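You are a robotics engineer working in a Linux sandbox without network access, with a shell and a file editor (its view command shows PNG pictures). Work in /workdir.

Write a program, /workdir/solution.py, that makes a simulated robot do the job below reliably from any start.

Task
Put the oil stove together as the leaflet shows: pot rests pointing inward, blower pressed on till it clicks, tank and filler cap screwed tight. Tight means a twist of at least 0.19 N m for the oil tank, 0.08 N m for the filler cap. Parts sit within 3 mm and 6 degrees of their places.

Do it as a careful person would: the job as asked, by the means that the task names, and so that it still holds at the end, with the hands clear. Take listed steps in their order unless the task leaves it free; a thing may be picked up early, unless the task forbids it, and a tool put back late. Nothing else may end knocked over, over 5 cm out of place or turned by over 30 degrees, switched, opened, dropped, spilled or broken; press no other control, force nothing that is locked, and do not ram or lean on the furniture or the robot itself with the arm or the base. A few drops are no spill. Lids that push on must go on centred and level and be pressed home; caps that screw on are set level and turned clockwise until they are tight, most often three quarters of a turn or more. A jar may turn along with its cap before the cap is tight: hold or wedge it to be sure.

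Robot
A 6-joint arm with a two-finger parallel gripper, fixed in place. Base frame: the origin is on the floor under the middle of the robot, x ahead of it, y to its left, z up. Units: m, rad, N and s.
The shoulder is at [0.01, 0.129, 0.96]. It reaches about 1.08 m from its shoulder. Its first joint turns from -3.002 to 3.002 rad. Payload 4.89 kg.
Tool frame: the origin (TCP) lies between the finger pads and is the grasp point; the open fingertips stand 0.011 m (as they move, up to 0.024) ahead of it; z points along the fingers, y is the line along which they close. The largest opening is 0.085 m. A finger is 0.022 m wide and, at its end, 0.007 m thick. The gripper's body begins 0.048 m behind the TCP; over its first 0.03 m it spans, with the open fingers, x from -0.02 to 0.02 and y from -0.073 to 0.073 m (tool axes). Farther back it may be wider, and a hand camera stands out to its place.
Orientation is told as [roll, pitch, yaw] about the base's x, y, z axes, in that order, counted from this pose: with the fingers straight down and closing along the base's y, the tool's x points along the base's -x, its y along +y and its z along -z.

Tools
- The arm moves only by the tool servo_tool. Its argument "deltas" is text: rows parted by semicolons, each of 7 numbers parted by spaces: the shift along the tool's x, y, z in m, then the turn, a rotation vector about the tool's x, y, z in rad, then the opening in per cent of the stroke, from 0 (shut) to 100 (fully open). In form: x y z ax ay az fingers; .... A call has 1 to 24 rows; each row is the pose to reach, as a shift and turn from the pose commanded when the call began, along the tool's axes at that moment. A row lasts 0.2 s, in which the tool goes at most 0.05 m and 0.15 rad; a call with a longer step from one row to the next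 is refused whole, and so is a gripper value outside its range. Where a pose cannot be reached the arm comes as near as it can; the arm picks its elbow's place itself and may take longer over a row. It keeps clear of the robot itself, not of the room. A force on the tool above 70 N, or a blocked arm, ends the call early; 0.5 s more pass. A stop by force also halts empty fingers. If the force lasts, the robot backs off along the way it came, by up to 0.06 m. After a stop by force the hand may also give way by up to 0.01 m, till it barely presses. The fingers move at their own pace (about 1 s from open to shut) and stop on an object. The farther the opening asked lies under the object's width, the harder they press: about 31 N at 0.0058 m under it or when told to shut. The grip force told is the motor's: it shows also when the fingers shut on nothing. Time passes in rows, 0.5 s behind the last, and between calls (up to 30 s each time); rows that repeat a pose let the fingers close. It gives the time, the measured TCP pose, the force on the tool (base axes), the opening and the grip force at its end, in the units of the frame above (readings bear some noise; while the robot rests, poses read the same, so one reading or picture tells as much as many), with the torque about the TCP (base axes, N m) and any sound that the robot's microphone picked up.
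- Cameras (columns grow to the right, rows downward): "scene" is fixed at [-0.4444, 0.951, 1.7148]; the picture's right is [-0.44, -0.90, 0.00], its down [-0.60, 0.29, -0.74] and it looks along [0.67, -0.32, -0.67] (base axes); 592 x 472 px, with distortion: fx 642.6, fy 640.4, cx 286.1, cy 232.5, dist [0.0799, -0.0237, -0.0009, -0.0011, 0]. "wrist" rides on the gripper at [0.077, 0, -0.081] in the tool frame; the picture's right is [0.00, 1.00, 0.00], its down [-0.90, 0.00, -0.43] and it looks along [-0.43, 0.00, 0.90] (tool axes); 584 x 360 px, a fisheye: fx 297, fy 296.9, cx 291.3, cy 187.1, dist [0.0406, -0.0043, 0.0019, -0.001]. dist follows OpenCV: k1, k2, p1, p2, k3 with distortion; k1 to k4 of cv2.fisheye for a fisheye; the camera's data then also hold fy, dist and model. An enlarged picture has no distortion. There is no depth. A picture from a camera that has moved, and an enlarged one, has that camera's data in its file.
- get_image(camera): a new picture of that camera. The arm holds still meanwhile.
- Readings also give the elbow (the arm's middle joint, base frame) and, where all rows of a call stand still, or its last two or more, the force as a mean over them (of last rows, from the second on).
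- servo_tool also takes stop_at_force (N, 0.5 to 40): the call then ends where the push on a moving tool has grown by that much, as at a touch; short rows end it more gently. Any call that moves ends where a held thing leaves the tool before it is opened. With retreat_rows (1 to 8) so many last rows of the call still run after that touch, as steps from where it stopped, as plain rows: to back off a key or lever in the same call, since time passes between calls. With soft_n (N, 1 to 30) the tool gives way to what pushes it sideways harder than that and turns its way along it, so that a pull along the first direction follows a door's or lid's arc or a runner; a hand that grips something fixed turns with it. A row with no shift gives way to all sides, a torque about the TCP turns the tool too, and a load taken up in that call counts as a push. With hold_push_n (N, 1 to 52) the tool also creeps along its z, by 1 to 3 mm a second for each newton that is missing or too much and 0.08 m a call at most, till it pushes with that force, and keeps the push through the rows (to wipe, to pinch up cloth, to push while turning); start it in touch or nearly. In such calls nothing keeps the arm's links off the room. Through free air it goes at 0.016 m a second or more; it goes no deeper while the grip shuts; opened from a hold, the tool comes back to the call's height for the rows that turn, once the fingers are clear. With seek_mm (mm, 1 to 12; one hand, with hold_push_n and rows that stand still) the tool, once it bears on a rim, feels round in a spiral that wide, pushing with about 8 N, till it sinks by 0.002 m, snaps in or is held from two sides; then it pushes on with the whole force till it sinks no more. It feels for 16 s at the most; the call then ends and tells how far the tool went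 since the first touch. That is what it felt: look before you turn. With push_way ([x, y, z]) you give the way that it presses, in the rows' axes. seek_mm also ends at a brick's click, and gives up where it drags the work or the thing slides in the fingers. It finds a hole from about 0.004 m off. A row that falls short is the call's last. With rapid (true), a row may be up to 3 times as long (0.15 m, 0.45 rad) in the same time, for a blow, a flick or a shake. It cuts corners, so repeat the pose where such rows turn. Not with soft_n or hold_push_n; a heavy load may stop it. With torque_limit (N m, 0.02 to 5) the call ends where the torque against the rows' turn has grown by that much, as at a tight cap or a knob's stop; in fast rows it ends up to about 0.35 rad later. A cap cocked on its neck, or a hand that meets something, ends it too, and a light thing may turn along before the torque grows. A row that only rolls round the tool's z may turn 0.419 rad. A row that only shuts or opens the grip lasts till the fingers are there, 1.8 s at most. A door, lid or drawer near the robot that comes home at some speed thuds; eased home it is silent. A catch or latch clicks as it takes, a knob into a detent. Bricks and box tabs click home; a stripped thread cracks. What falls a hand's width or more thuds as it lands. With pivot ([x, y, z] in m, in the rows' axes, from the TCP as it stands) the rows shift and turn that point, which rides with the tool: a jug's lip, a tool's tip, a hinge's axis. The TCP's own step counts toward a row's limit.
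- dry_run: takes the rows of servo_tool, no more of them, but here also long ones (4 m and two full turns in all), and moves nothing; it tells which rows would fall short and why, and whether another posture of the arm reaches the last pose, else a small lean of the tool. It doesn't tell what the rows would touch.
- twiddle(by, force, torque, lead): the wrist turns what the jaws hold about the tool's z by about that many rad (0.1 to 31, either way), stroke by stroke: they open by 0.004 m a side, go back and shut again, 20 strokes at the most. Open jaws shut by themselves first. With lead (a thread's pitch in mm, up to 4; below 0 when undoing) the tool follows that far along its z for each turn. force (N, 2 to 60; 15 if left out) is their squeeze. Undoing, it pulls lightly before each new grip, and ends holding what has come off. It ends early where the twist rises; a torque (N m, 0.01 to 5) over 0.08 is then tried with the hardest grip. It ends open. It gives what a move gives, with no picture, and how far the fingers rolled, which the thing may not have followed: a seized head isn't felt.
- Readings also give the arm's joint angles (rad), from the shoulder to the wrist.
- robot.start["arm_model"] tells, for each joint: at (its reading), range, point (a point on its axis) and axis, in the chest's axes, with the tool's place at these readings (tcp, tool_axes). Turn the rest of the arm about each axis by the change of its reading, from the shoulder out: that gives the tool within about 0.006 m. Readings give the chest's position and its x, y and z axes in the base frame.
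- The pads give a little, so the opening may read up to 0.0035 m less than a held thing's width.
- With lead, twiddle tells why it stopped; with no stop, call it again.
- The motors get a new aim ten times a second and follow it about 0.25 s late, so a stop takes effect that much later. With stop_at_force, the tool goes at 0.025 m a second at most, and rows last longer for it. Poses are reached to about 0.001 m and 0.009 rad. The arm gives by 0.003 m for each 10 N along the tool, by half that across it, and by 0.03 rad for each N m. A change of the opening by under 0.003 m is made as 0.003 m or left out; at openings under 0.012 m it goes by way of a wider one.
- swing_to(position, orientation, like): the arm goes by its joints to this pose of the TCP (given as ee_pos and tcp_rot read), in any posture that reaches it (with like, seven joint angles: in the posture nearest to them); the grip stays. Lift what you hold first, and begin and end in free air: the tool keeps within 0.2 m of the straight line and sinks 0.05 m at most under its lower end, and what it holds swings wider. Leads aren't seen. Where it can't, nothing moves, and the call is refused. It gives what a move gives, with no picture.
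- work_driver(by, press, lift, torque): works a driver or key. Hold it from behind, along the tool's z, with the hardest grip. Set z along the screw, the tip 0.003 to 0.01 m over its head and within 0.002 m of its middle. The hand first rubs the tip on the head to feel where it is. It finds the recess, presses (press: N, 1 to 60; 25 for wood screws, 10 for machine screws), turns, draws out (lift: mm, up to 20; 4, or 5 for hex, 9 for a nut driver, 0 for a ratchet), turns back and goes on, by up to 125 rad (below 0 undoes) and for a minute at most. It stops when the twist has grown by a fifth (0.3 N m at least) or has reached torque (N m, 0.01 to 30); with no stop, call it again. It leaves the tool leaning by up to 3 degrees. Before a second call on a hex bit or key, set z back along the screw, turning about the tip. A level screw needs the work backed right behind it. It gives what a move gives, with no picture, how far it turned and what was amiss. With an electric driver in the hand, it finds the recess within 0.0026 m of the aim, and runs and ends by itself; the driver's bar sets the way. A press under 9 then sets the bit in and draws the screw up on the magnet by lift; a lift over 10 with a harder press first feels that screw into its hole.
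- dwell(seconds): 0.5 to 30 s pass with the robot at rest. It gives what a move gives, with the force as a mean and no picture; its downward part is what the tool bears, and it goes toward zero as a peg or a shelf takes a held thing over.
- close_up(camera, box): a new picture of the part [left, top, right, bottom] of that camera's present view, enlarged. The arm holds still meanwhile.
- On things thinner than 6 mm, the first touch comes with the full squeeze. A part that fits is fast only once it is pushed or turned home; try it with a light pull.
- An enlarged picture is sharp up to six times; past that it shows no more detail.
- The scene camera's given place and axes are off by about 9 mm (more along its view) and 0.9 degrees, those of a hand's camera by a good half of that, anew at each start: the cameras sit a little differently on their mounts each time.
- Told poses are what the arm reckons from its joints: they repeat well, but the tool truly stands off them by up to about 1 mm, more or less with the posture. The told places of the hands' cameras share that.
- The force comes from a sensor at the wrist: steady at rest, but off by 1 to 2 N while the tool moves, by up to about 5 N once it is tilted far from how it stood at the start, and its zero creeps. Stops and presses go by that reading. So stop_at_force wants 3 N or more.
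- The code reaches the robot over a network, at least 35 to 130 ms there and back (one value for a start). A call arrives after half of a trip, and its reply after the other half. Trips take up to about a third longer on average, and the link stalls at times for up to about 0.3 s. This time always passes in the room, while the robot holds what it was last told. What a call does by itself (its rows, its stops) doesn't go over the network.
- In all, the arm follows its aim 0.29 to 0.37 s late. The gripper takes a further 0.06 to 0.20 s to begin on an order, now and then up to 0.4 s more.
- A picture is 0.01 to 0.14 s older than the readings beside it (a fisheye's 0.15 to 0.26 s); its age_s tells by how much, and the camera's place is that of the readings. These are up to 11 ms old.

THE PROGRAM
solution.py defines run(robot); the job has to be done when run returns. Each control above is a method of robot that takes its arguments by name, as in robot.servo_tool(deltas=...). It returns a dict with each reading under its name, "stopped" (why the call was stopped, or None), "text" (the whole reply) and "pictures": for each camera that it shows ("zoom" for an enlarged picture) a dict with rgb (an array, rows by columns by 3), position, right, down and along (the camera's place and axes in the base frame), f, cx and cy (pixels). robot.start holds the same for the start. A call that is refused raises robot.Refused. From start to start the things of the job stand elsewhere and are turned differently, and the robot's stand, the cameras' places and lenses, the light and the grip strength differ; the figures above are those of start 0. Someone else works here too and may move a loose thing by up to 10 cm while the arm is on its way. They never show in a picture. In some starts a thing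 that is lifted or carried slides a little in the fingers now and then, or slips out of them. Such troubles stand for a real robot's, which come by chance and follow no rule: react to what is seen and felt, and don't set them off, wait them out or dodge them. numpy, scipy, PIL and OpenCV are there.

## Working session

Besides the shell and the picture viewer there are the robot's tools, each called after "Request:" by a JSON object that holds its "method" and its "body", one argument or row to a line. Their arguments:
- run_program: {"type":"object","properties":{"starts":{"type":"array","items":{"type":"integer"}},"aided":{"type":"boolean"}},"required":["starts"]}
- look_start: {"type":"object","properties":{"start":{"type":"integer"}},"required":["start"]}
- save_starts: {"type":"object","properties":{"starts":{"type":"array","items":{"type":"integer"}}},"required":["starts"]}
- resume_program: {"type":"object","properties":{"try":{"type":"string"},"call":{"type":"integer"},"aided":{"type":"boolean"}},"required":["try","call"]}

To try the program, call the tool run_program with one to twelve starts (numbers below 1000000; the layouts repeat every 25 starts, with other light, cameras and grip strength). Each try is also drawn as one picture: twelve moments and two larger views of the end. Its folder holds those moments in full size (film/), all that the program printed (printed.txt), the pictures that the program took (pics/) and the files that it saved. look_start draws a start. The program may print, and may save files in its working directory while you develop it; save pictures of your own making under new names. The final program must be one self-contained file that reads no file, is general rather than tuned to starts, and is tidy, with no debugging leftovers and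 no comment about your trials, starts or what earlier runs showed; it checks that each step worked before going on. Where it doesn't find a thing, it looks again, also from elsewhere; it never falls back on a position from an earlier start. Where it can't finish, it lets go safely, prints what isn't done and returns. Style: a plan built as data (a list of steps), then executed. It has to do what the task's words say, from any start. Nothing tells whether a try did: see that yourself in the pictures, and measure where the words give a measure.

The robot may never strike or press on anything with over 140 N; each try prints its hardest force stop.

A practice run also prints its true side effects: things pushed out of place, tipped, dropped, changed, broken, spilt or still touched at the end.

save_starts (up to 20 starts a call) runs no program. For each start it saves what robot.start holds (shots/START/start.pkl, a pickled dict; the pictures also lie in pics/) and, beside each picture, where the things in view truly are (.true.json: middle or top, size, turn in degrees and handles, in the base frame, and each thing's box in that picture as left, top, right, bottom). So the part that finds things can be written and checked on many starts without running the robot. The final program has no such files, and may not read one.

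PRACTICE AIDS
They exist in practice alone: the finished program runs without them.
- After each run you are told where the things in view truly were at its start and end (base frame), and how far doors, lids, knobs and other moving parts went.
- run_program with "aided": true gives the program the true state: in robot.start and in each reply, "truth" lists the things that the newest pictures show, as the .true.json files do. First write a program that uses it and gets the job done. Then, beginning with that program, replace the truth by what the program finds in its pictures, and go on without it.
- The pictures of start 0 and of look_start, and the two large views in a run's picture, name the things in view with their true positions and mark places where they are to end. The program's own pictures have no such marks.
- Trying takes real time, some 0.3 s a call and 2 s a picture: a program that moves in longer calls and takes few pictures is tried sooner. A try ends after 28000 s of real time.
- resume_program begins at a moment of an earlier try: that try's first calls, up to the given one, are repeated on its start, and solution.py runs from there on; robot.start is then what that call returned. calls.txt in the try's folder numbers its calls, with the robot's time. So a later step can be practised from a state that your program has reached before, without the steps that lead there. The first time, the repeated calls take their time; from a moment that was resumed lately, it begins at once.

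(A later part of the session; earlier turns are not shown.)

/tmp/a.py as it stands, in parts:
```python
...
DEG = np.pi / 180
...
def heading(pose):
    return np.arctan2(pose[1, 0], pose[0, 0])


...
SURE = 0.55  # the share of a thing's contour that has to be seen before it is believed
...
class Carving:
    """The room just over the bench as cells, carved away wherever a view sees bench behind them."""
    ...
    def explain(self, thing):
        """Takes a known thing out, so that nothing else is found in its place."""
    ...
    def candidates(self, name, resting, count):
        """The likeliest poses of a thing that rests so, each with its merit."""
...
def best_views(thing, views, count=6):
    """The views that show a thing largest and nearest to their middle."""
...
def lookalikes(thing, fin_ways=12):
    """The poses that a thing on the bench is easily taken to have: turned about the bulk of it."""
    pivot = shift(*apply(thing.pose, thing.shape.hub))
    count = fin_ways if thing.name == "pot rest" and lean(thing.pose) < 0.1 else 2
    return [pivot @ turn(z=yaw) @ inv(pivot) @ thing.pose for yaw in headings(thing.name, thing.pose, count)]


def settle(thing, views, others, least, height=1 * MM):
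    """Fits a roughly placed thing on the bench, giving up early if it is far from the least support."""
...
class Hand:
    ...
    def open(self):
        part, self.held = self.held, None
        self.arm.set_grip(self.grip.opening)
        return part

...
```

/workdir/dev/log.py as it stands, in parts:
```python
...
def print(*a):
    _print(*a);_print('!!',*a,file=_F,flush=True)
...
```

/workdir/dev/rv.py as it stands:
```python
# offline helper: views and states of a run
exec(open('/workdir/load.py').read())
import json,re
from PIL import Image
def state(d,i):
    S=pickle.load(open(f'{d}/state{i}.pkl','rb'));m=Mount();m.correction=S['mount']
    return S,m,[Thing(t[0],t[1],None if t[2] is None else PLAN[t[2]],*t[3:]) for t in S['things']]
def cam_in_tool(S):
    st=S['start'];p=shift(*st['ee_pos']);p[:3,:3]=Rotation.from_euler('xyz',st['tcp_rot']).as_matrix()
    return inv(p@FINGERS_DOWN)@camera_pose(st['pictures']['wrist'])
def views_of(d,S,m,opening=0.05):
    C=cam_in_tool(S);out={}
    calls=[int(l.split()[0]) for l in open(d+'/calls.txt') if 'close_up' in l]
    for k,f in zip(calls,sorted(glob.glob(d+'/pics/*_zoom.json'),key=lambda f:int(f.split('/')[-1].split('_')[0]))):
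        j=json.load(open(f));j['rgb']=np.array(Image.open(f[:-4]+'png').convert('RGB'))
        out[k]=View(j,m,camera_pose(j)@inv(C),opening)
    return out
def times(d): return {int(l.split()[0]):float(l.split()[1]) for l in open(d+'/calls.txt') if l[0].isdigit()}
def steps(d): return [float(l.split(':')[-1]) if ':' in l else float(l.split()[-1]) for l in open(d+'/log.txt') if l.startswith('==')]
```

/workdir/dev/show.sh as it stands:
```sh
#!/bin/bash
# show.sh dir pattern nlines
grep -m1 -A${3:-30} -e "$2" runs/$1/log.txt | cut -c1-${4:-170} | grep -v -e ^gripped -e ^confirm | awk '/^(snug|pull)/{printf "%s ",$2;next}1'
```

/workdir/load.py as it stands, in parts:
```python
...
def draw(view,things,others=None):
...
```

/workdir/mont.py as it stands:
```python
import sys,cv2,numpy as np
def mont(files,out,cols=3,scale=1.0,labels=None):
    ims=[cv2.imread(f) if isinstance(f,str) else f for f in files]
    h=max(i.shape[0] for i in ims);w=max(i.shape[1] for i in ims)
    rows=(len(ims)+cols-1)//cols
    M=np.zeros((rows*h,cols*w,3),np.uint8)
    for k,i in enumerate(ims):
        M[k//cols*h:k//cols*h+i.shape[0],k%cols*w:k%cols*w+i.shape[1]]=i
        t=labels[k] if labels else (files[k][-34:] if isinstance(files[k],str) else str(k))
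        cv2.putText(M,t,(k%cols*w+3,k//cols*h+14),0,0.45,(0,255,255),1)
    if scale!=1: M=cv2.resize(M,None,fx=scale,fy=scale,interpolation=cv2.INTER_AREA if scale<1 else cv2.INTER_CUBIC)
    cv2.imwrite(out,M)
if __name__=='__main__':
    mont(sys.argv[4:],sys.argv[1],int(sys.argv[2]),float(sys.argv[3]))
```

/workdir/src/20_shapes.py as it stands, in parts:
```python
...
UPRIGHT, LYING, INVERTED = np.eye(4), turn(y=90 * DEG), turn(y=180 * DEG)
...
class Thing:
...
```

View /workdir/runs/030_start54/film.png

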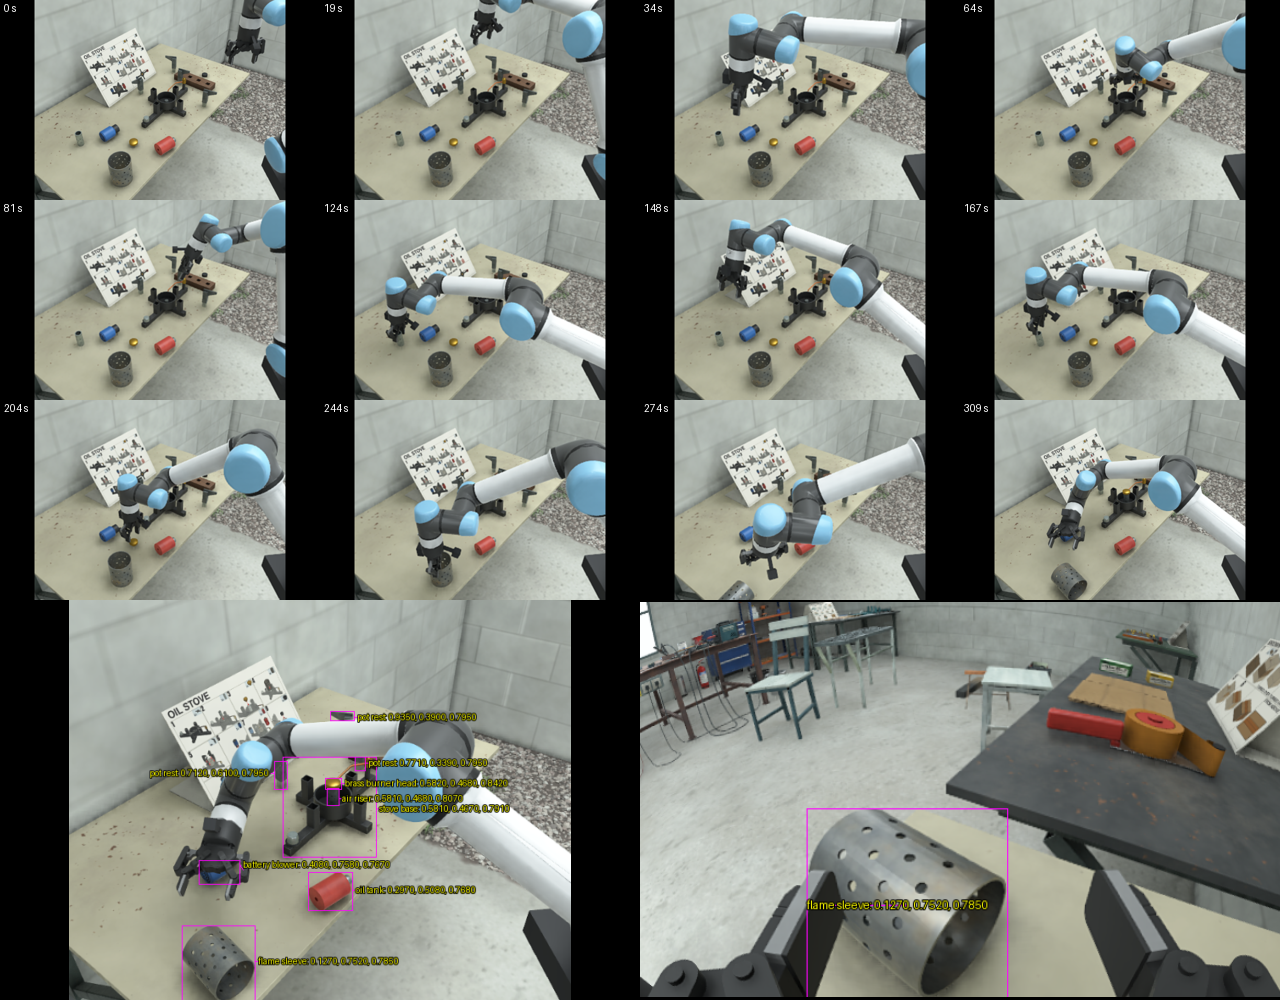

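```bash
cd /workdir && tail -n +58 runs/030_start54/log.txt | cut -c1-190 | head -24; tail -14 runs/030_start54/trace.txt | cut -c1-200; grep -n -m12 -e take -e lift -e lower runs/030_start54/trace.txt | cut -c1-200; cd runs/030_start54; python ../../mont.py ../../v/m.jpg 3 0.8 o002.jpg o003.jpg o006.jpg o023.jpg o024.jpg o025.jpg
```

```text
confirm sleeve [0.756 0.693]
loose 0.7558 <0.3 -0.4 0.6 mm -0.2 -0.1 -0.0 deg> #24
gripped 0.0048 0.0024
held [0.241 0.235 0.466 0.438] <-4.6 -0.4 -0.3 mm 0.2 -18.5 -0.0 deg> #25
held [0.0694 0.13 0.198 0.18] <-1.9 0.5 -2.3 mm -0.3 -24.6 -0.0 deg> #26
!! flame sleeve into the bowl: the sleeve is not in the fingers as it should be
!! flame sleeve into the bowl: a pose is out of reach
!! flame sleeve into the bowl: a pose is out of reach
!! flame sleeve into the bowl: a pose is out of reach
!! flame sleeve into the bowl: a pose is out of reach
!! flame sleeve into the bowl: a pose is out of reach
!! flame sleeve into the bowl: a pose is out of reach
!! letting go: a pose is out of reach
!! Not done: flame sleeve into the bowl; pot rest 1 into a socket, fin inward; pot rest 2 into a socket, fin inward; pot rest 3 into a socket, fin inward; pot rest 4 into a socket, fin inwar
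: 263.5 travel circle 14  <238.8 657.2 979.9 mm -164.3 40.6 30.9 deg> err [0.2 -0.242 0.449] 0.3deg [0.3 -0.1 -0.1] [0.01 0.05 0] 0.0851 
: 268.8 travel circle 17  <164.2 766.7 994.1 mm 112.2 -128.2 11.3 deg> err [0.0129 -0.0636 0.78] 0.4deg [-0.02 -0.31 -0.39] [0.01 0.01 -0.02] 0.0851 
: 273.6 travel circle 15  <63.2 681.4 978.6 mm -17.0 157.1 7.0 deg> err [-0.0737 0.105 -0.851] 0.2deg [0.3 0.1 1.1] [-0.07 0.09 0.02] 0.0851 
: 284.1 travel grasp 20  <158.1 763.7 820.5 mm -43.1 -114.1 -24.7 deg> err [0.871 -0.913 0.389] 0.3deg [0.7 0.5 0] [-0.02 0.09 0.13] 0.024 
: 286.6 glide take 2  <156.0 764.3 820.7 mm -43.2 -114.1 -24.8 deg> err [-0.428 -0.172 0.208] 0.2deg [0.8 0.2 0] [-0.01 0.08 0.1] 0.024 
: 289.7 creep take 12 {'stop_at_force': 6} <118.9 797.2 791.7 mm -42.6 -114.3 -24.5 deg> err [-0.157 -0.139 0.145] 0.4deg [0.5 -0.2 0] [0.03 0.06 0.04] 0.024 
: 291.2 shut take 1  <119.0 797.4 791.2 mm -42.6 -113.7 -24.4 deg> err [0.1 0.2 -0.5] 0.6deg [0.57 0.16 -0.01] [0.11 0.09 0.08] 0.0048 
: 293.3 creep lift 6 {'stop_at_force': 14} <119.0 797.2 816.2 mm -42.6 -114.2 -24.6 deg> err [-1.39e-14 -0.2 -1.11e-13] 0.5deg [0.7 -0.1 -3.4] [0.03 -0.1 0.06] 0.0038 
: 298.8 travel relocate 17  <190.5 774.8 819.6 mm -13.5 -99.6 -11.0 deg> err [1.23 0.00385 1.86] 1.1deg [3.1 0 4.1] [-0.01 0.39 0.15] 0.0038 
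: 302.3 creep set_down_here 21 {'stop_at_force': 5} <189.5 774.6 796.8 mm -13.2 -100.1 -11.2 deg> err [-1 -0.2 57.8] 0.5deg [0.3 0.2 -4.5] [0.14 -0.15 0.06] 0.0035 stopped in row 8: the force on the t
: 303.5 open set_down_here 1  <189.8 774.8 797.1 mm -13.4 -100.5 -10.9 deg> err [0.3 0.2 0.3] 0.5deg [0.48 0.3 -1.55] [0.07 0.24 0.07] 0.025 
: 304.8 withdraw let_go 3  <217.8 767.2 803.2 mm -13.4 -100.6 -11.0 deg> err [-0.414 0.0775 0.293] 0.1deg [0.6 0.9 -0.5] [0 0.17 0.16] 0.025 
: 306.7 withdraw let_go 6  <218.0 767.2 883.4 mm -13.5 -100.6 -11.0 deg> err [0.2 1.11e-13 0.2] 0.1deg [0.5 0.4 -1.3] [0.07 0.27 0.07] 0.025 
: 308.6 let_go <lambda> 1  <218.0 767.1 883.2 mm -13.4 -100.6 -10.9 deg> err [0 -0.1 -0.2] 0.2deg [0.44 0.43 -1.29] [0.07 0.27 0.07] 0.0851 
17:: 121.5 glide take 3  <373.2 882.1 849.1 mm -87.2 147.5 7.6 deg> err [0.469 0.591 0.158] 0.1deg [0 -0.2 0.5] [-0.01 0 -0.01] 0.0464 
18:: 124.2 creep take 10 {'stop_at_force': 6} <377.2 888.8 803.0 mm -87.2 147.5 7.6 deg> err [0.551 0.12 0.73] 0.1deg [0.2 0.1 0.4] [-0.05 0.02 0] 0.0464 
19:: 125.5 shut take 1  <376.9 888.9 801.9 mm -87.2 147.5 7.6 deg> err [-0.3 0.1 -1.1] 0.0deg [-0.15 0.03 0.74] [0.02 0.04 0] 0.0294 
20:: 127.3 creep lift 5 {'stop_at_force': 14} <377.1 888.4 828.0 mm -87.2 147.5 7.6 deg> err [0.2 -0.5 1.1] 0.0deg [0.2 -0.8 0.3] [0.04 -0.01 -0.01] 0.0285 
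22:: 131.5 creep lower 6 {'stop_at_force': 6} <375.9 888.6 827.9 mm -92.4 144.1 8.6 deg> err [0.5 0.609 20.9] 0.5deg [0.5 0.2 0.7] [0.04 -0.11 -0.02] 0.0285 stopped in row 3: the force on the tool cha
23:: 133.1 creep lower 37 {'stop_at_force': 4} <375.5 888.7 827.9 mm -92.0 144.7 8.2 deg> err [0.1 0.709 28.9] 0.3deg [0.7 -0.2 0.4] [0.08 0.05 0.01] 0.0285 stopped in row 5: the force on the tool cha
34:: 167.9 glide take 2  <371.9 882.2 849.2 mm -92.7 144.1 8.0 deg> err [-0.268 0.69 0.442] 0.2deg [0.3 -0.3 0.2] [0.01 0.03 0.01] 0.0461 
35:: 170.6 creep take 10 {'stop_at_force': 6} <376.1 888.3 801.7 mm -93.3 143.7 8.0 deg> err [0.569 -0.662 -0.387] 0.4deg [0.4 -0.3 0.4] [0.01 0.05 0.02] 0.0461 
36:: 171.9 shut take 1  <376.0 888.3 801.7 mm -93.3 143.7 8.0 deg> err [-0.1 0 0] 0.0deg [0.11 -0.29 0.47] [0.01 0.04 0.01] 0.0285 
37:: 173.7 creep lift 5 {'stop_at_force': 14} <375.9 888.4 826.5 mm -93.4 143.8 8.0 deg> err [-0.1 0.1 -0.2] 0.1deg [0.2 -0.2 -1.3] [0 0.03 -0.01] 0.0285 
45:: 205.2 glide take 2  <339.8 651.9 806.6 mm -74.2 163.9 0.2 deg> err [-0.214 0.479 -0.783] 0.2deg [-0.2 -0.3 0.8] [0.02 -0.02 0] 0.056 
46:: 207.6 creep take 8 {'stop_at_force': 6} <340.0 650.9 768.2 mm -74.2 163.9 0.2 deg> err [0.0256 -0.509 0.817] 0.2deg [-0.1 -0.2 0.1] [0.01 -0.02 0] 0.056 
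```

View /workdir/v/m.jpg

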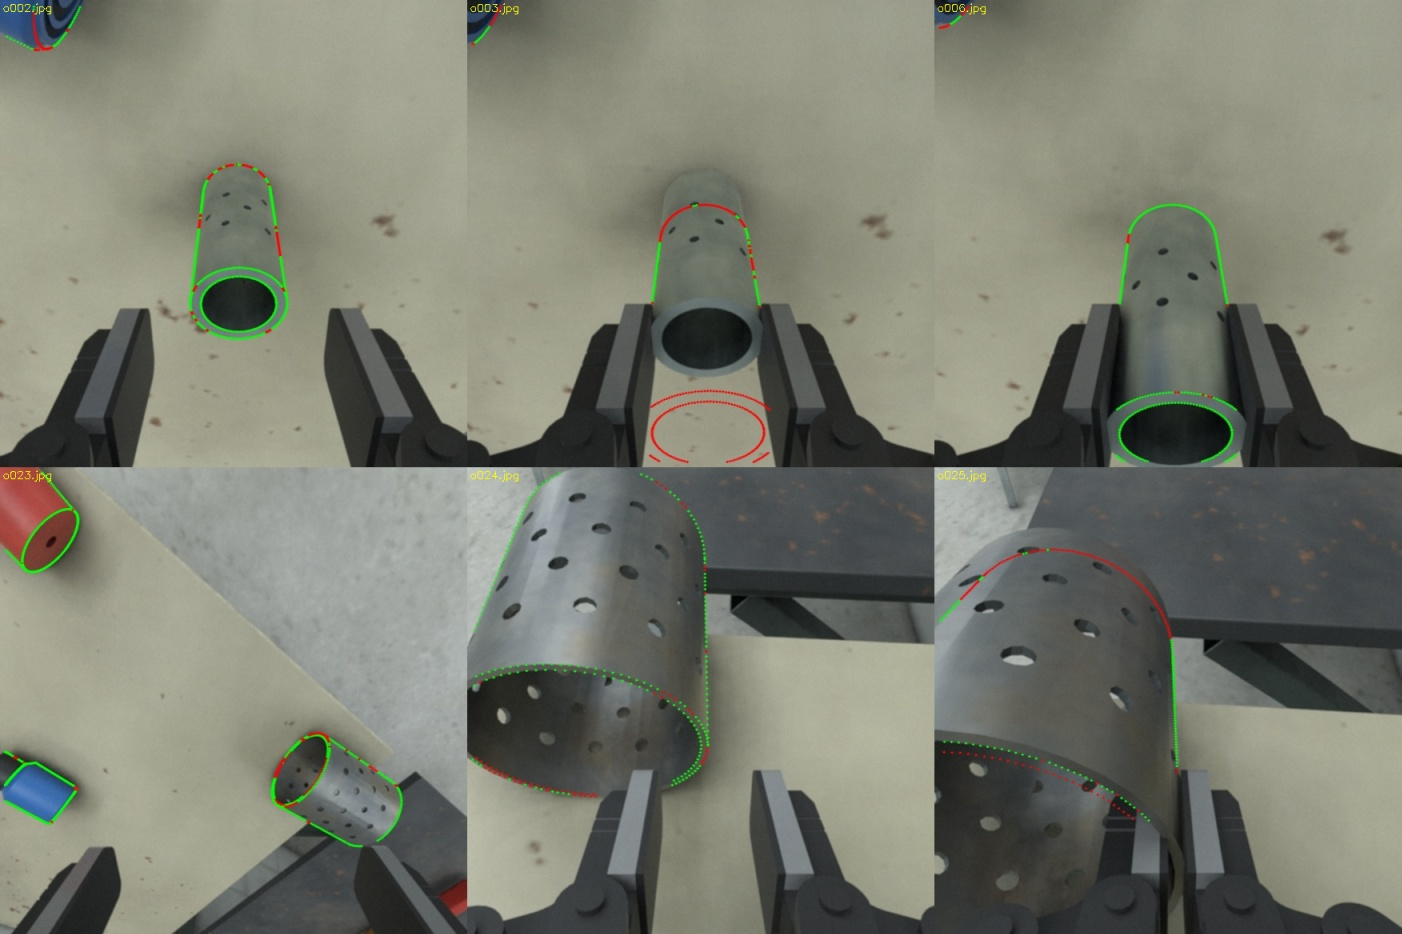

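```bash
cd /workdir && head -30 runs/030_start58/log.txt | cut -c1-250; grep -m3 -B2 'out of reach' runs/030_start58/trace.txt | cut -c1-400; tail -4 runs/030_start58/trace.txt | cut -c1-300
```

```text
confirm base [0.807 0.682]
calibrated [0.824 0.798 0.82 0.817 0.832 0.807] <541.7 604.0 741.6 mm 0.0 0.0 -121.6 deg> <4.7 0.8 -8.3 mm 0.2 -0.0 0.0 deg>
found leaflet <1074.2 210.0 740.1 mm -0.0 -0.0 135.1 deg>
found block <782.7 344.8 740.0 mm 0.1 -0.0 45.0 deg>
found sleeve <434.5 817.9 739.2 mm -0.1 -0.1 -2.7 deg>
found tank <403.6 968.5 767.4 mm 120.6 13.5 -120.5 deg>
found blower <245.0 764.2 766.6 mm 16.2 88.9 -16.2 deg>
found head <237.8 656.4 740.4 mm -0.0 0.0 1.1 deg>
found pot rest <676.1 256.3 740.2 mm -0.0 0.1 -165.5 deg> <631.3 356.5 739.4 mm -0.0 -0.1 126.6 deg> <887.2 235.6 739.8 mm 0.0 -0.0 -169.1 deg> <722.8 445.8 739.6 mm 0.0 0.0 42.0 deg>
found riser <170.0 875.6 740.0 mm -0.1 -0.0 -9.1 deg>
found cap <852.5 504.1 740.2 mm -0.0 0.0 3.4 deg>
missing [] #1
== air riser onto the peg : 85.1
remote riser
remote head
remote sleeve
remote pot rest
remote pot rest
remote pot rest
remote pot rest
remote blower
remote tank
remote cap
!! air riser onto the peg: the arm cannot get at the riser
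!! air riser onto the peg: the arm was held up on its way (out of reach)
!! air riser onto the peg: the arm was held up on its way (out of reach)
!! air riser onto the peg: the arm was held up on its way (out of reach)
!! air riser onto the peg: the arm was held up on its way (out of reach)
!! air riser onto the peg: the arm was held up on its way (out of reach)
!! air riser onto the peg: the arm was held up on its way (out of reach)
: 142.9 travel survey 9  <-320.8 657.5 1098.9 mm -150.8 87.2 13.0 deg> err [0.351 0.144 -0.727] 0.4deg [-0.99 0.43 0.41] [0.04 -0.11 -0.01] 0.0851 
: 146.7 travel survey 9  <-313.1 443.2 1099.6 mm 163.3 -75.6 -0.3 deg> err [0.461 -0.296 -0.0269] 0.3deg [-0.54 0.22 0.1] [-0.11 -0.08 0.01] 0.0851 
: 149.7 travel survey 9  <-456.7 483.6 1104.6 mm -165.1 65.3 10.1 deg> err [66.3 -3.71 4.97] 4.5deg [-0.6 -0.1 0.6] [0.03 -0.11 0] 0.0851 out of reach, approached as far as the arm can: row 5 (row 5: the arm would meet the robot's body; short by 0.031 m and 0.035 rad)
--
: 178.2 travel survey 9  <-321.0 658.1 1098.9 mm -151.0 87.3 13.0 deg> err [0.151 0.744 -0.727] 0.3deg [-0.1 0.5 0.3] [-0.04 -0.04 0.02] 0.0851 
: 182.0 travel survey 9  <-313.1 443.2 1100.1 mm 163.0 -75.5 -0.3 deg> err [0.461 -0.296 0.473] 0.4deg [-0.49 0.11 0.09] [-0.08 -0.07 0.02] 0.0851 
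: 185.1 travel survey 9  <-455.3 483.9 1104.3 mm -164.8 65.0 9.6 deg> err [67.7 -3.41 4.67] 4.5deg [-0.2 -0.3 0] [0.06 -0.03 0.01] 0.0851 out of reach, approached as far as the arm can: row 5 (row 5: the arm would meet the robot's body; short by 0.033 m and 0.035 rad)
--
: 213.5 travel survey 9  <-321.2 657.8 1099.7 mm -151.3 87.4 13.5 deg> err [-0.0493 0.444 0.0731] 0.3deg [-0.2 -0.3 0.2] [0.05 -0.04 0.03] 0.0851 
: 217.3 travel survey 9  <-313.4 443.7 1099.6 mm -162.8 76.1 -0.2 deg> err [0.161 0.204 -0.0269] 0.4deg [-0.9 0.4 0.6] [-0.04 -0.14 0.01] 0.0851 
: 220.3 travel survey 9  <-454.8 482.2 1104.2 mm -164.9 64.6 9.8 deg> err [68.2 -5.11 4.57] 4.3deg [-0.4 -0.2 0.3] [0.04 -0.08 0.01] 0.0851 out of reach, approached as far as the arm can: row 5 (row 5: the arm would meet the robot's body; short by 0.033 m and 0.035 rad)
: 360.1 travel survey 9  <-454.5 483.1 1104.5 mm -164.9 65.2 9.4 deg> err [68.5 -4.21 4.87] 4.7deg [0.3 -0.2 0.9] [0.08 0.02 0.01] 0.0851 out of reach, approached as far as the arm can: row 5 (row 5: the arm would meet the robot's body; short by 0.034 m and 0.035 rad)
: 361.5 withdraw let_go 3  <-451.5 480.2 1134.2 mm -164.9 65.2 9.6 deg> err [0.509 -0.567 -0.105] 0.1deg [-0.1 0.1 0.5] [-0.01 -0.03 -0.01] 0.0851 
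: 363.6 withdraw let_go 6  <-451.3 480.2 1214.0 mm -164.8 65.3 9.6 deg> err [0.2 -5.55e-14 -0.2] 0.1deg [0.1 -0.3 0] [0.07 0 0] 0.0851 
: 364.6 let_go <lambda> 1  <-451.3 480.2 1214.1 mm -164.8 65.3 9.6 deg> err [0 0 0.1] 0.0deg [-0.07 -0.36 -0.21] [0.05 -0.01 0] 0.0851 
```

View /workdir/runs/030_start58/film.png

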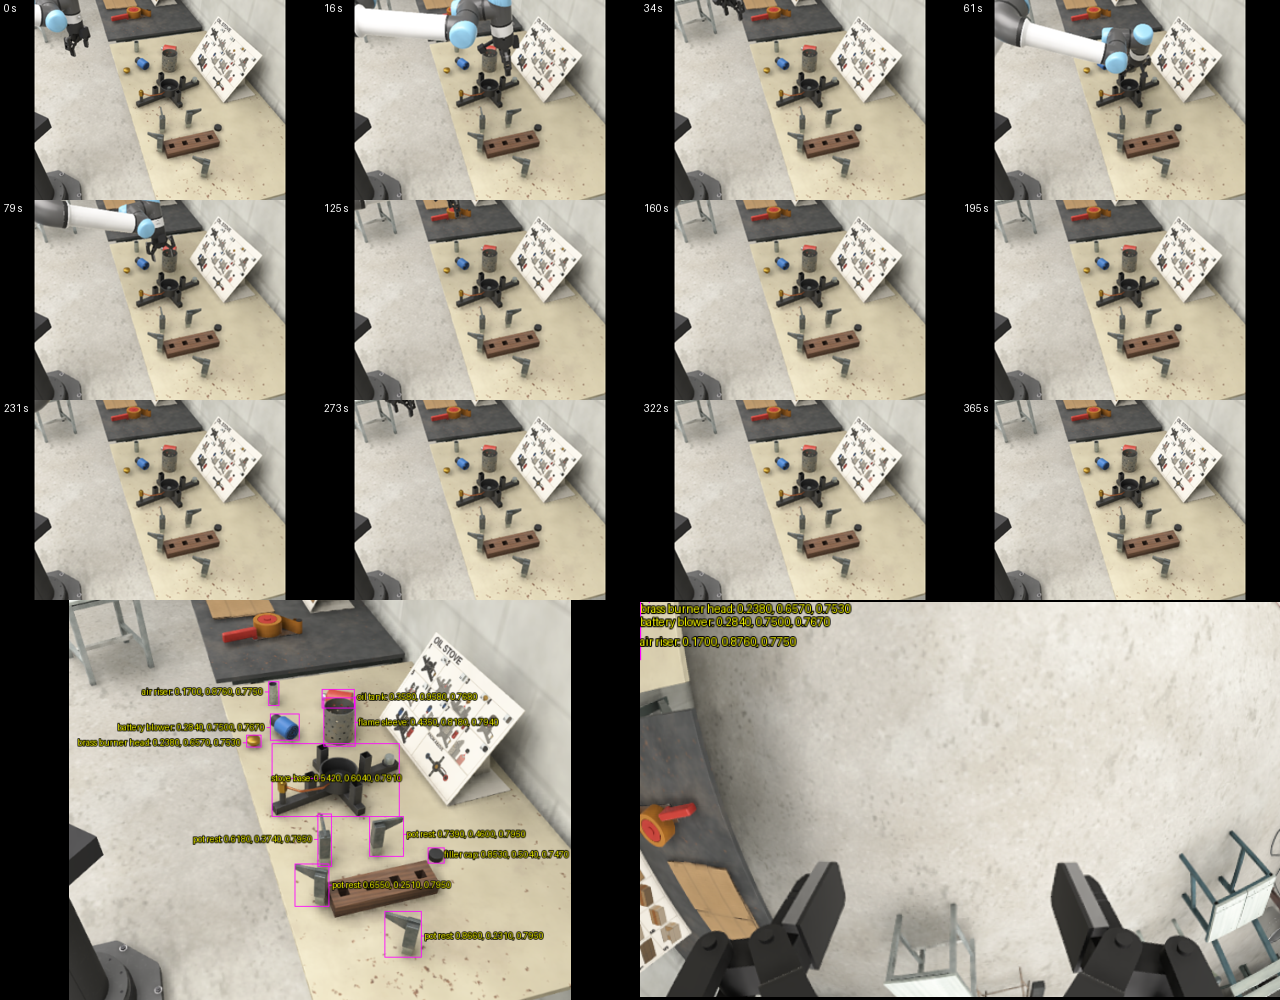

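```bash
cd /workdir && grep -h 'found leaflet' runs/024*/log.txt runs/030*/log.txt; cat > t7.py <<'E'
exec(open('dev/rv.py').read())
import sys
d=sys.argv[1]
S,m,T=state(d,0);V=views_of(d,S,m,0.085);t=times(d);t0=steps(d)[0]
views=[v for k,v in V.items() if t[k]<t0]
c=Carving(views,S['hue'],S['z']);base=[x for x in T if x.name=='base'];c.explain(base[0]);ims=[]
for merit,place in c.candidates('leaflet',UPRIGHT,10):
    for pose in lookalikes(Thing('leaflet',place)):
        th=Thing('leaflet',pose);s=settle(th,best_views(th,views),base,SURE)
        print('%.2f %.2f'%(merit,s),th.pose[:2,3],'%.0f'%(heading(th.pose)/DEG),place[:2,3],'%.0f'%(heading(place)/DEG))
        if len(ims)<3: ims.append(draw(best_views(th,views)[0],[th]))
ims+=[draw(v,T) for v in views[:9]]
mont(ims,'v/m.jpg',4,.75)
E
python t7.py runs/030_start58
```

```text
found leaflet <686.8 729.9 742.4 mm -0.0 0.0 48.2 deg>
found leaflet <843.3 -457.4 743.7 mm -0.0 0.1 -34.6 deg>
found leaflet <749.7 699.2 743.4 mm 0.0 0.1 44.1 deg>
found leaflet <746.8 675.3 743.5 mm 0.0 0.0 45.2 deg>
found leaflet <700.9 694.5 742.9 mm -0.0 0.1 46.8 deg>
found leaflet <688.8 650.0 742.8 mm -0.1 0.0 58.2 deg>
found leaflet <771.8 625.5 742.5 mm -0.1 0.0 46.7 deg>
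found leaflet <729.6 684.0 743.0 mm 0.1 0.1 43.4 deg>
found leaflet <1074.2 210.0 740.1 mm -0.0 -0.0 135.1 deg>
found leaflet <736.3 789.1 743.3 mm -0.1 0.0 47.3 deg>
found leaflet <804.3 686.0 740.5 mm 0.0 -0.0 41.8 deg>
found leaflet <793.8 622.0 737.5 mm -0.0 -0.0 42.5 deg>
0.68 0.17 [0.8152 0.9762] -134 [0.8219 0.978 ] -135
0.68 0.12 [0.8139 0.9708] 45 [0.8219 0.978 ] -135
0.66 0.72 [1.0747 0.2105] 135 [1.0739 0.206 ] 135
0.66 0.71 [1.0658 0.2063] -45 [1.0739 0.206 ] 135
0.65 0.65 [0.6691 0.8183] 54 [0.6579 0.806 ] 55
0.65 0.25 [0.6624 0.8146] -125 [0.6579 0.806 ] 55
0.64 0.95 [0.6623 0.8226] 48 [0.6539 0.826 ] 45
0.64 0.51 [0.6636 0.8344] -135 [0.6539 0.826 ] 45
0.63 0.13 [0.7806 1.0066] -135 [0.7899 1.01  ] -135
0.63 0.12 [0.7914 1.0126] 45 [0.7899 1.01  ] -135
0.63 0.12 [0.8355 0.958 ] -134 [0.8419 0.958 ] -135
0.63 0.16 [0.8429 0.9608] 45 [0.8419 0.958 ] -135
0.60 0.17 [0.7734 1.0381] -135 [0.7659 1.034 ] -135
0.60 0.18 [0.768 1.036] 45 [0.7659 1.034 ] -135
0.60 0.73 [1.0947 0.2305] 135 [1.0979 0.23  ] 135
0.60 0.71 [1.0941 0.2348] -45 [1.0979 0.23  ] 135
0.58 0.42 [0.6961 0.7894] 56 [0.6859 0.782 ] 55
0.58 0.23 [0.6936 0.789 ] -126 [0.6859 0.782 ] 55
0.57 0.16 [0.631  0.9326] 1 [0.6419 0.934 ] 0
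0.57 0.11 [0.6362 0.9377] 180 [0.6419 0.934 ] 0
```

View /workdir/v/m.jpg

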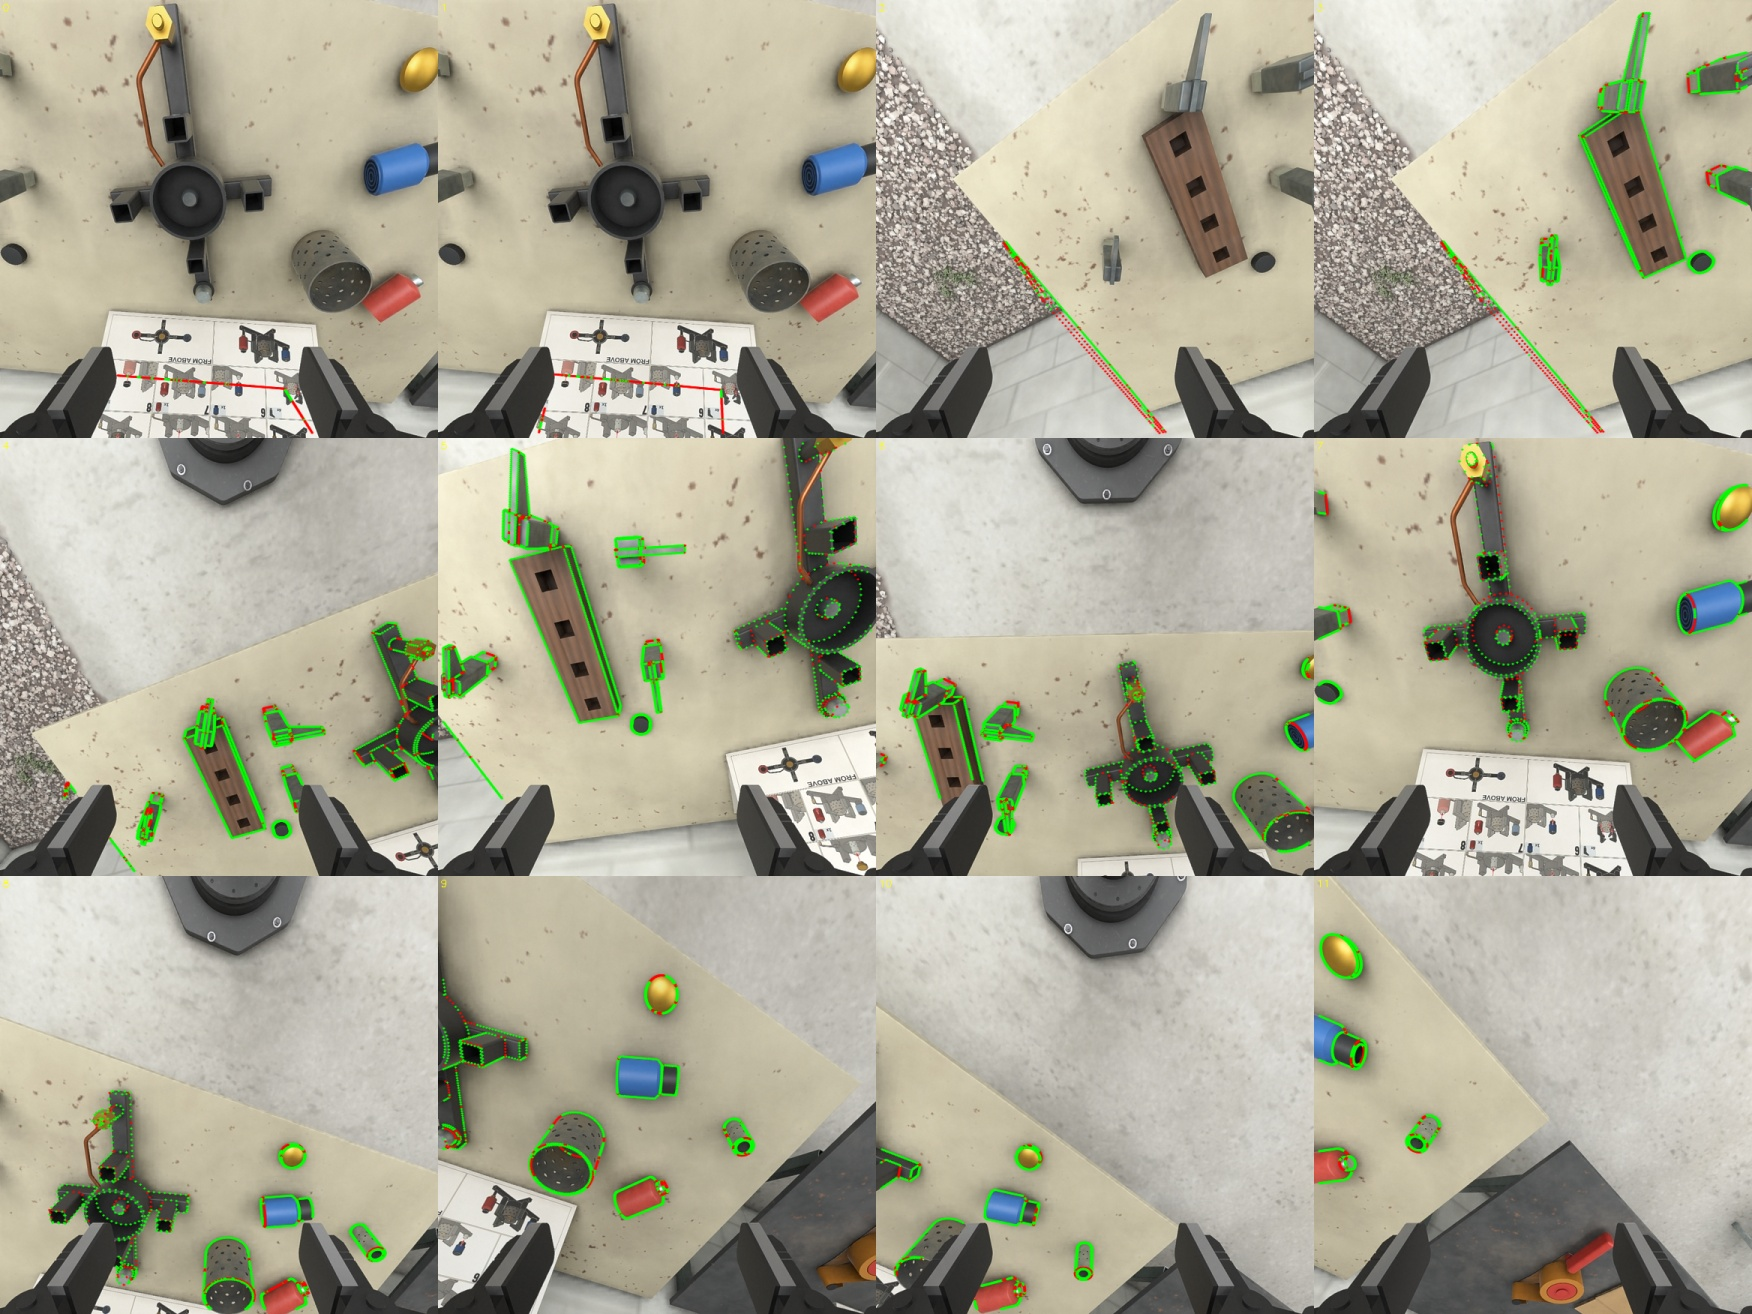

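```bash
cd /workdir && dev/show.sh 030_start63 '== oil' 90 170 | head -70; grep 'left the tool' runs/030_start63/trace.txt | cut -c1-150
```

```text
== oil tank screwed onto the valve : 482.4
move False <388.3 785.0 768.2 mm 45.3 -81.5 45.3 deg> <1.1 0.0 56.9 mm -0.0 -130.0 -0.0 deg> <276.5 713.7 740.5 mm 0.0 0.0 135.0 deg>
loose 0.9286 <0.0 -0.2 -0.6 mm -0.1 -0.1 0.0 deg> #56
held [0.968 0.96 0.863 0.849] <-0.1 -0.3 0.4 mm -0.0 0.0 -0.0 deg> #57
lost <388.1 785.6 882.3 mm 45.3 -81.2 44.9 deg> stopped in row 7: the held thing left the tool; the commanded pose is now the measured one 0.0461 heard: snap
!! oil tank screwed onto the valve: the tank slipped out of the fingers
found tank <468.6 839.2 768.2 mm 94.1 49.1 -94.1 deg>
missing [] #58
move False <468.6 839.2 768.2 mm 43.0 -82.4 42.9 deg> <10.8 0.0 34.2 mm -0.0 -120.0 -0.0 deg> <276.5 713.7 740.5 mm 0.0 0.0 -60.0 deg>
loose 0.9511 <0.2 -0.3 0.2 mm -0.1 -0.1 -0.0 deg> #59
held [0.929 0.929 0.929 0.929] <-0.8 -0.1 -0.2 mm -0.0 -0.2 -0.1 deg> #60
lost <357.4 764.8 849.3 mm 24.8 -35.6 -37.3 deg> stopped in row 4: the held thing left the tool; the commanded pose is now the measured one 0.0461 heard: snap
!! oil tank screwed onto the valve: the tank slipped out of the fingers
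found tank <137.9 924.6 768.7 mm 59.8 74.9 -59.7 deg>
missing [] #61
move True <137.9 924.6 768.7 mm 59.8 74.9 -59.7 deg> <-6.2 0.0 74.8 mm 0.0 150.0 0.0 deg> <672.8 452.8 835.6 mm -0.1 -0.1 164.0 deg>
loose 0.8824 <-0.0 0.2 -0.3 mm -0.1 0.0 0.0 deg> #62
held [0.86 0.856 0.856 0.856] <-0.3 0.1 0.5 mm 0.1 -0.3 0.0 deg> #63
held [0.804 0.805 0.802 0.801] <0.6 -0.2 1.0 mm -0.2 0.1 0.1 deg> #64
carrier 0.258 149 <0.2 1.0 -0.0 mm 0.0 0.0 0.1 deg> #65
held [0.815 0.811 0.81 0.803] <-0.3 0.0 0.2 mm 0.0 -0.0 0.0 deg> #66
carrier 0.2922 146 <0.3 0.9 0.1 mm 0.0 0.0 0.2 deg> #67
inserted <0.1 0.0 8.5 mm -0.2 -0.3 -0.0 deg> [0.3 1.3 -2.4]
held [0.811 0.811 0.811 0.811] <0.2 -0.3 -0.0 mm 0.0 0.1 0.0 deg> #68
pushed <-0.4 -0.3 8.2 mm -0.3 -0.2 -0.1 deg> [-1.14 0.76 7.28] 
held [0.799 0.793 0.799 0.798] <-0.1 0.0 0.2 mm 0.0 -0.0 0.0 deg> #69
carrier 0.2139 147 <0.0 1.4 -0.1 mm 0.0 0.0 0.1 deg> #70
!! oil tank screwed onto the valve: the base is not where it was
put down 0.0006299 [1.2 0.3 -1.3]
missing [] #71
move True <137.9 924.6 768.7 mm 59.8 74.9 -59.7 deg> <-6.2 0.0 74.8 mm 0.0 150.0 0.0 deg> <672.8 452.8 835.6 mm -0.1 -0.1 164.0 deg>
loose 0.8667 <-0.0 -1.4 0.6 mm 0.2 0.0 0.0 deg> #72
held [0.861 0.86 0.861 0.859] <0.2 -0.7 -0.6 mm 0.3 0.3 -0.1 deg> #73
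held [0.84 0.787 0.78 0.786] <0.3 -0.1 -0.2 mm 0.0 0.1 -0.0 deg> #74
carrier 0.2342 150 <-0.2 0.5 -0.0 mm -0.0 -0.0 0.0 deg> #75
!! oil tank screwed onto the valve: the base is not where it was
lost <275.6 912.5 1015.0 mm 51.2 48.0 -20.0 deg> stopped in row 11: the held thing left the tool; the commanded pose is now the measured one 0.0461 heard: snapheard: thud
!! oil tank screwed onto the valve: the tank slipped out of the fingers
found tank <622.8 954.8 768.4 mm -12.1 89.4 12.1 deg>
missing [] #76
!! oil tank screwed onto the valve: the arm cannot get at the tank
missing [] #77
!! oil tank screwed onto the valve: the arm cannot get at the tank
missing [] #78
!! oil tank screwed onto the valve: the arm cannot get at the tank
!! Not done: oil tank screwed onto the valve; filler cap screwed onto the tank
: 501.7 travel relocate 34  <357.5 737.2 883.6 mm -69.2 125.4 25.6 deg> err [82 22.9 60.8] 112.9deg [1.5 -0.1 0.7] [0.01 0.19 0.09] 0.0461 stopped in 
: 552.7 travel relocate 45  <341.7 751.8 878.9 mm -26.9 -146.9 -54.2 deg> err [59.7 47.1 79] 47.1deg [1.4 0.1 1.2] [-0.03 0.12 0.14] 0.0461 stopped in
: 745.6 travel let_go 85  <308.7 852.5 1045.7 mm -43.6 -143.1 -59.0 deg> err [154 0.818 246] 47.2deg [1.3 -0.2 1.1] [-0.01 0.11 0.14] 0.0461 heard: th
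```

View /workdir/runs/030_start63/film.png

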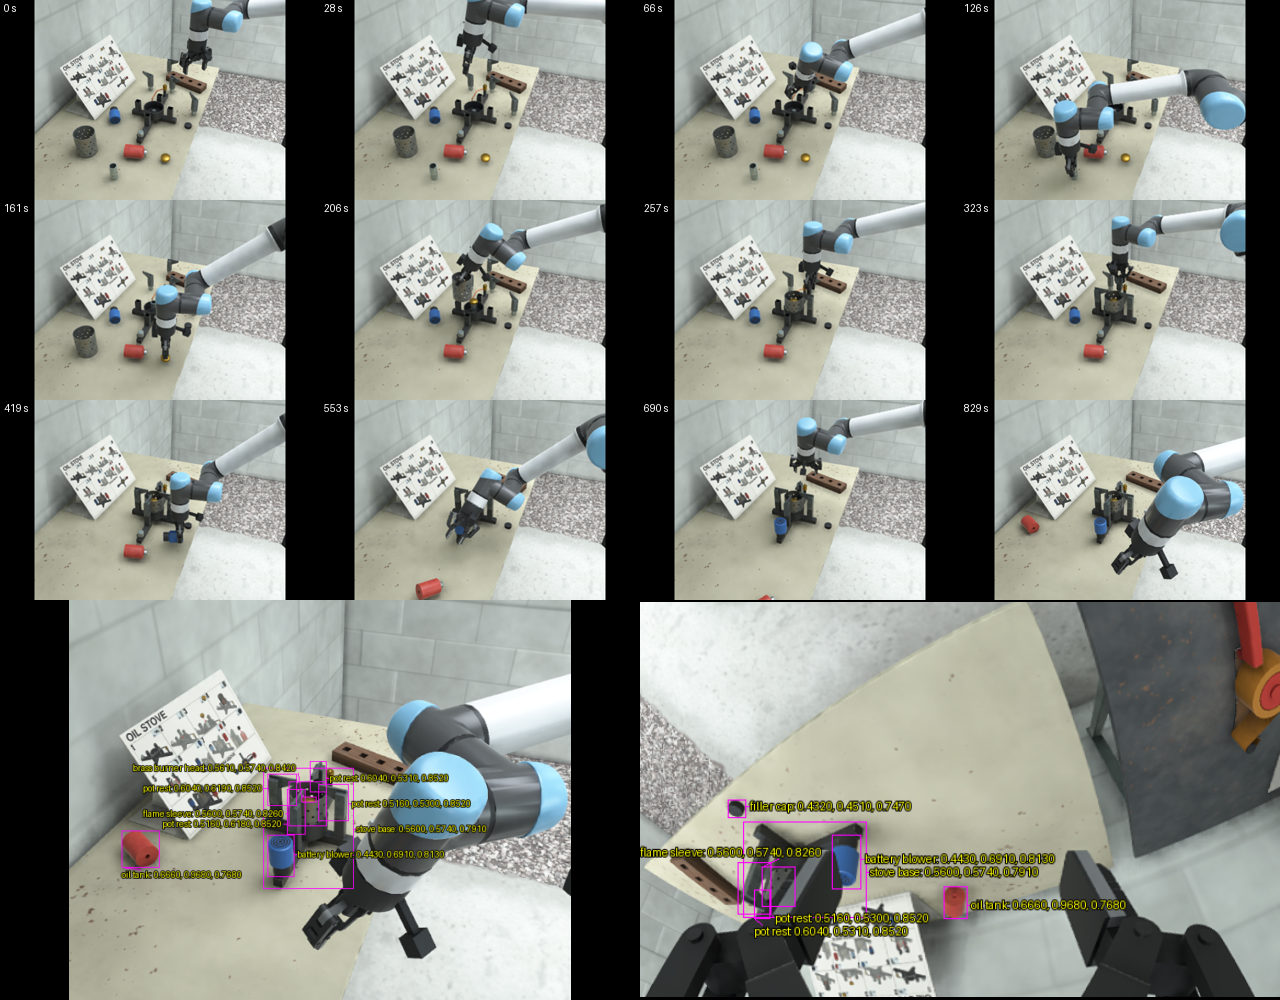

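```bash
cd /workdir && grep -e ^carrier -e '^==' -e calibrated runs/030_start63/log.txt | cut -c1-100 | head -42; dev/show.sh 030_start63 '== blower' 30 170 | head -24
```

```text
calibrated [0.772 0.819 0.778 0.742 0.772 0.79] <560.7 573.4 742.5 mm 0.0 -0.0 -45.1 deg> <2.3 5.3 -
== air riser onto the peg : 83.3
carrier 0.8108 374 <0.2 -0.2 0.2 mm 0.0 0.0 -0.0 deg> #5
carrier 0.8236 328 <-0.0 0.0 0.0 mm 0.0 -0.0 0.0 deg> #6
== burner head into the riser : 153.1
carrier 0.8155 345 <0.1 0.1 0.1 mm 0.0 -0.0 -0.1 deg> #11
carrier 0.6382 175 <-0.2 -0.2 0.1 mm 0.0 -0.0 0.3 deg> #12
== flame sleeve into the bowl : 185.0
carrier 0.8737 206 <-0.1 -0.0 -0.3 mm -0.0 -0.0 -0.0 deg> #17
carrier 0.8304 342 <0.0 0.2 -0.0 mm 0.0 0.0 -0.0 deg> #18
== pot rest 1 into a socket, fin inward : 222.9
carrier 0.8452 246 <-0.1 -0.0 0.1 mm 0.0 -0.0 0.0 deg> #23
carrier 0.8078 253 <-0.3 0.1 0.0 mm -0.0 -0.0 -0.0 deg> #24
== pot rest 2 into a socket, fin inward : 257.2
carrier 0.7583 109 <0.4 0.1 0.0 mm -0.0 -0.0 0.1 deg> #29
carrier 0.8884 139 <-0.1 0.0 -0.2 mm 0.0 -0.0 0.0 deg> #30
== pot rest 3 into a socket, fin inward : 295.3
carrier 0.4653 69 <-0.3 -0.4 0.1 mm 0.0 0.0 0.2 deg> #35
carrier 0.3486 64 <-0.2 -0.1 0.1 mm -0.0 0.0 -0.0 deg> #37
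carrier 0.7497 177 <-0.1 -0.2 0.5 mm 0.0 0.0 -0.0 deg> #38
== pot rest 4 into a socket, fin inward : 339.5
carrier 0.7998 221 <0.5 0.2 0.5 mm -0.0 -0.0 -0.1 deg> #43
carrier 0.842 214 <-0.2 -0.1 0.1 mm -0.0 0.0 -0.0 deg> #44
== blower pressed onto the spigot : 381.3
carrier 0.6141 374 <0.2 -1.0 -1.4 mm -0.0 -0.0 -0.4 deg> #53
carrier 0.5912 179 <-0.7 -1.9 0.5 mm -0.0 0.0 -0.6 deg> #54
== oil tank screwed onto the valve : 482.4
carrier 0.258 149 <0.2 1.0 -0.0 mm 0.0 0.0 0.1 deg> #65
carrier 0.2922 146 <0.3 0.9 0.1 mm 0.0 0.0 0.2 deg> #67
carrier 0.2139 147 <0.0 1.4 -0.1 mm 0.0 0.0 0.1 deg> #70
carrier 0.2342 150 <-0.2 0.5 -0.0 mm -0.0 -0.0 0.0 deg> #75
== blower pressed onto the spigot : 381.3
move False <679.3 743.5 767.6 mm 1.3 -90.8 -22.2 deg> <12.9 0.0 72.0 mm -0.0 -90.0 -0.0 deg> <375.8 611.0 767.6 mm 48.8 -80.1 48.8 deg>
loose 0.784 <-0.6 0.1 -1.3 mm -0.3 -0.1 -0.0 deg> #46
held [0.738 0.855 0.807 0.809] <0.7 -0.3 2.3 mm 0.0 -2.5 -0.2 deg> #47
held [0.87 0.821 0.82 0.885] <0.0 -0.2 0.3 mm 0.0 0.1 -0.1 deg> #48
put down -2.401e-05 [-0.6 0.1 0.8]
loose 0.841 <-0.5 -11.9 1.8 mm -0.1 -0.1 0.0 deg> #49
move True <385.5 604.0 767.1 mm 92.0 40.5 -78.3 deg> <-7.6 0.0 61.1 mm 0.0 140.0 0.0 deg> <444.0 690.0 772.5 mm 0.0 -0.1 30.0 deg>
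loose 0.8579 <0.4 -0.3 -0.5 mm -0.0 0.0 -0.0 deg> #50
held [0.922 0.921 0.921 0.91] <0.0 -0.5 0.3 mm 0.2 -0.1 -0.1 deg> #51
held [0.916 0.913 0.912 0.912] <0.8 0.3 0.0 mm 0.1 0.0 -0.1 deg> #52
carrier 0.6141 374 <0.2 -1.0 -1.4 mm -0.0 -0.0 -0.4 deg> #53
inserted <0.3 0.1 1.0 mm -0.1 -0.2 0.1 deg> [1.3 -1.7 -0.4]
press 14 <444.9 690.0 771.1 mm 0.1 -0.7 29.6 deg> [0.69 -2.41 9.7] heard: snap
8.18 4.63 1.41 -1.93 -5.47 carrier 0.5912 179 <-0.7 -1.9 0.5 mm -0.0 0.0 -0.6 deg> #54
seated blower [0.779 0.797] <0.3 -0.6 -0.4 mm -0.0 0.8 0.0 deg> #55
== oil tank screwed onto the valve : 482.4
move False <388.3 785.0 768.2 mm 45.3 -81.5 45.3 deg> <1.1 0.0 56.9 mm -0.0 -130.0 -0.0 deg> <276.5 713.7 740.5 mm 0.0 0.0 135.0 deg>
loose 0.9286 <0.0 -0.2 -0.6 mm -0.1 -0.1 0.0 deg> #56
```

```bash
cd /workdir/runs/030_start63; python ../../mont.py ../../v/m.jpg 3 1 o053.jpg o054.jpg o065.jpg
```

```text
(no output)
```

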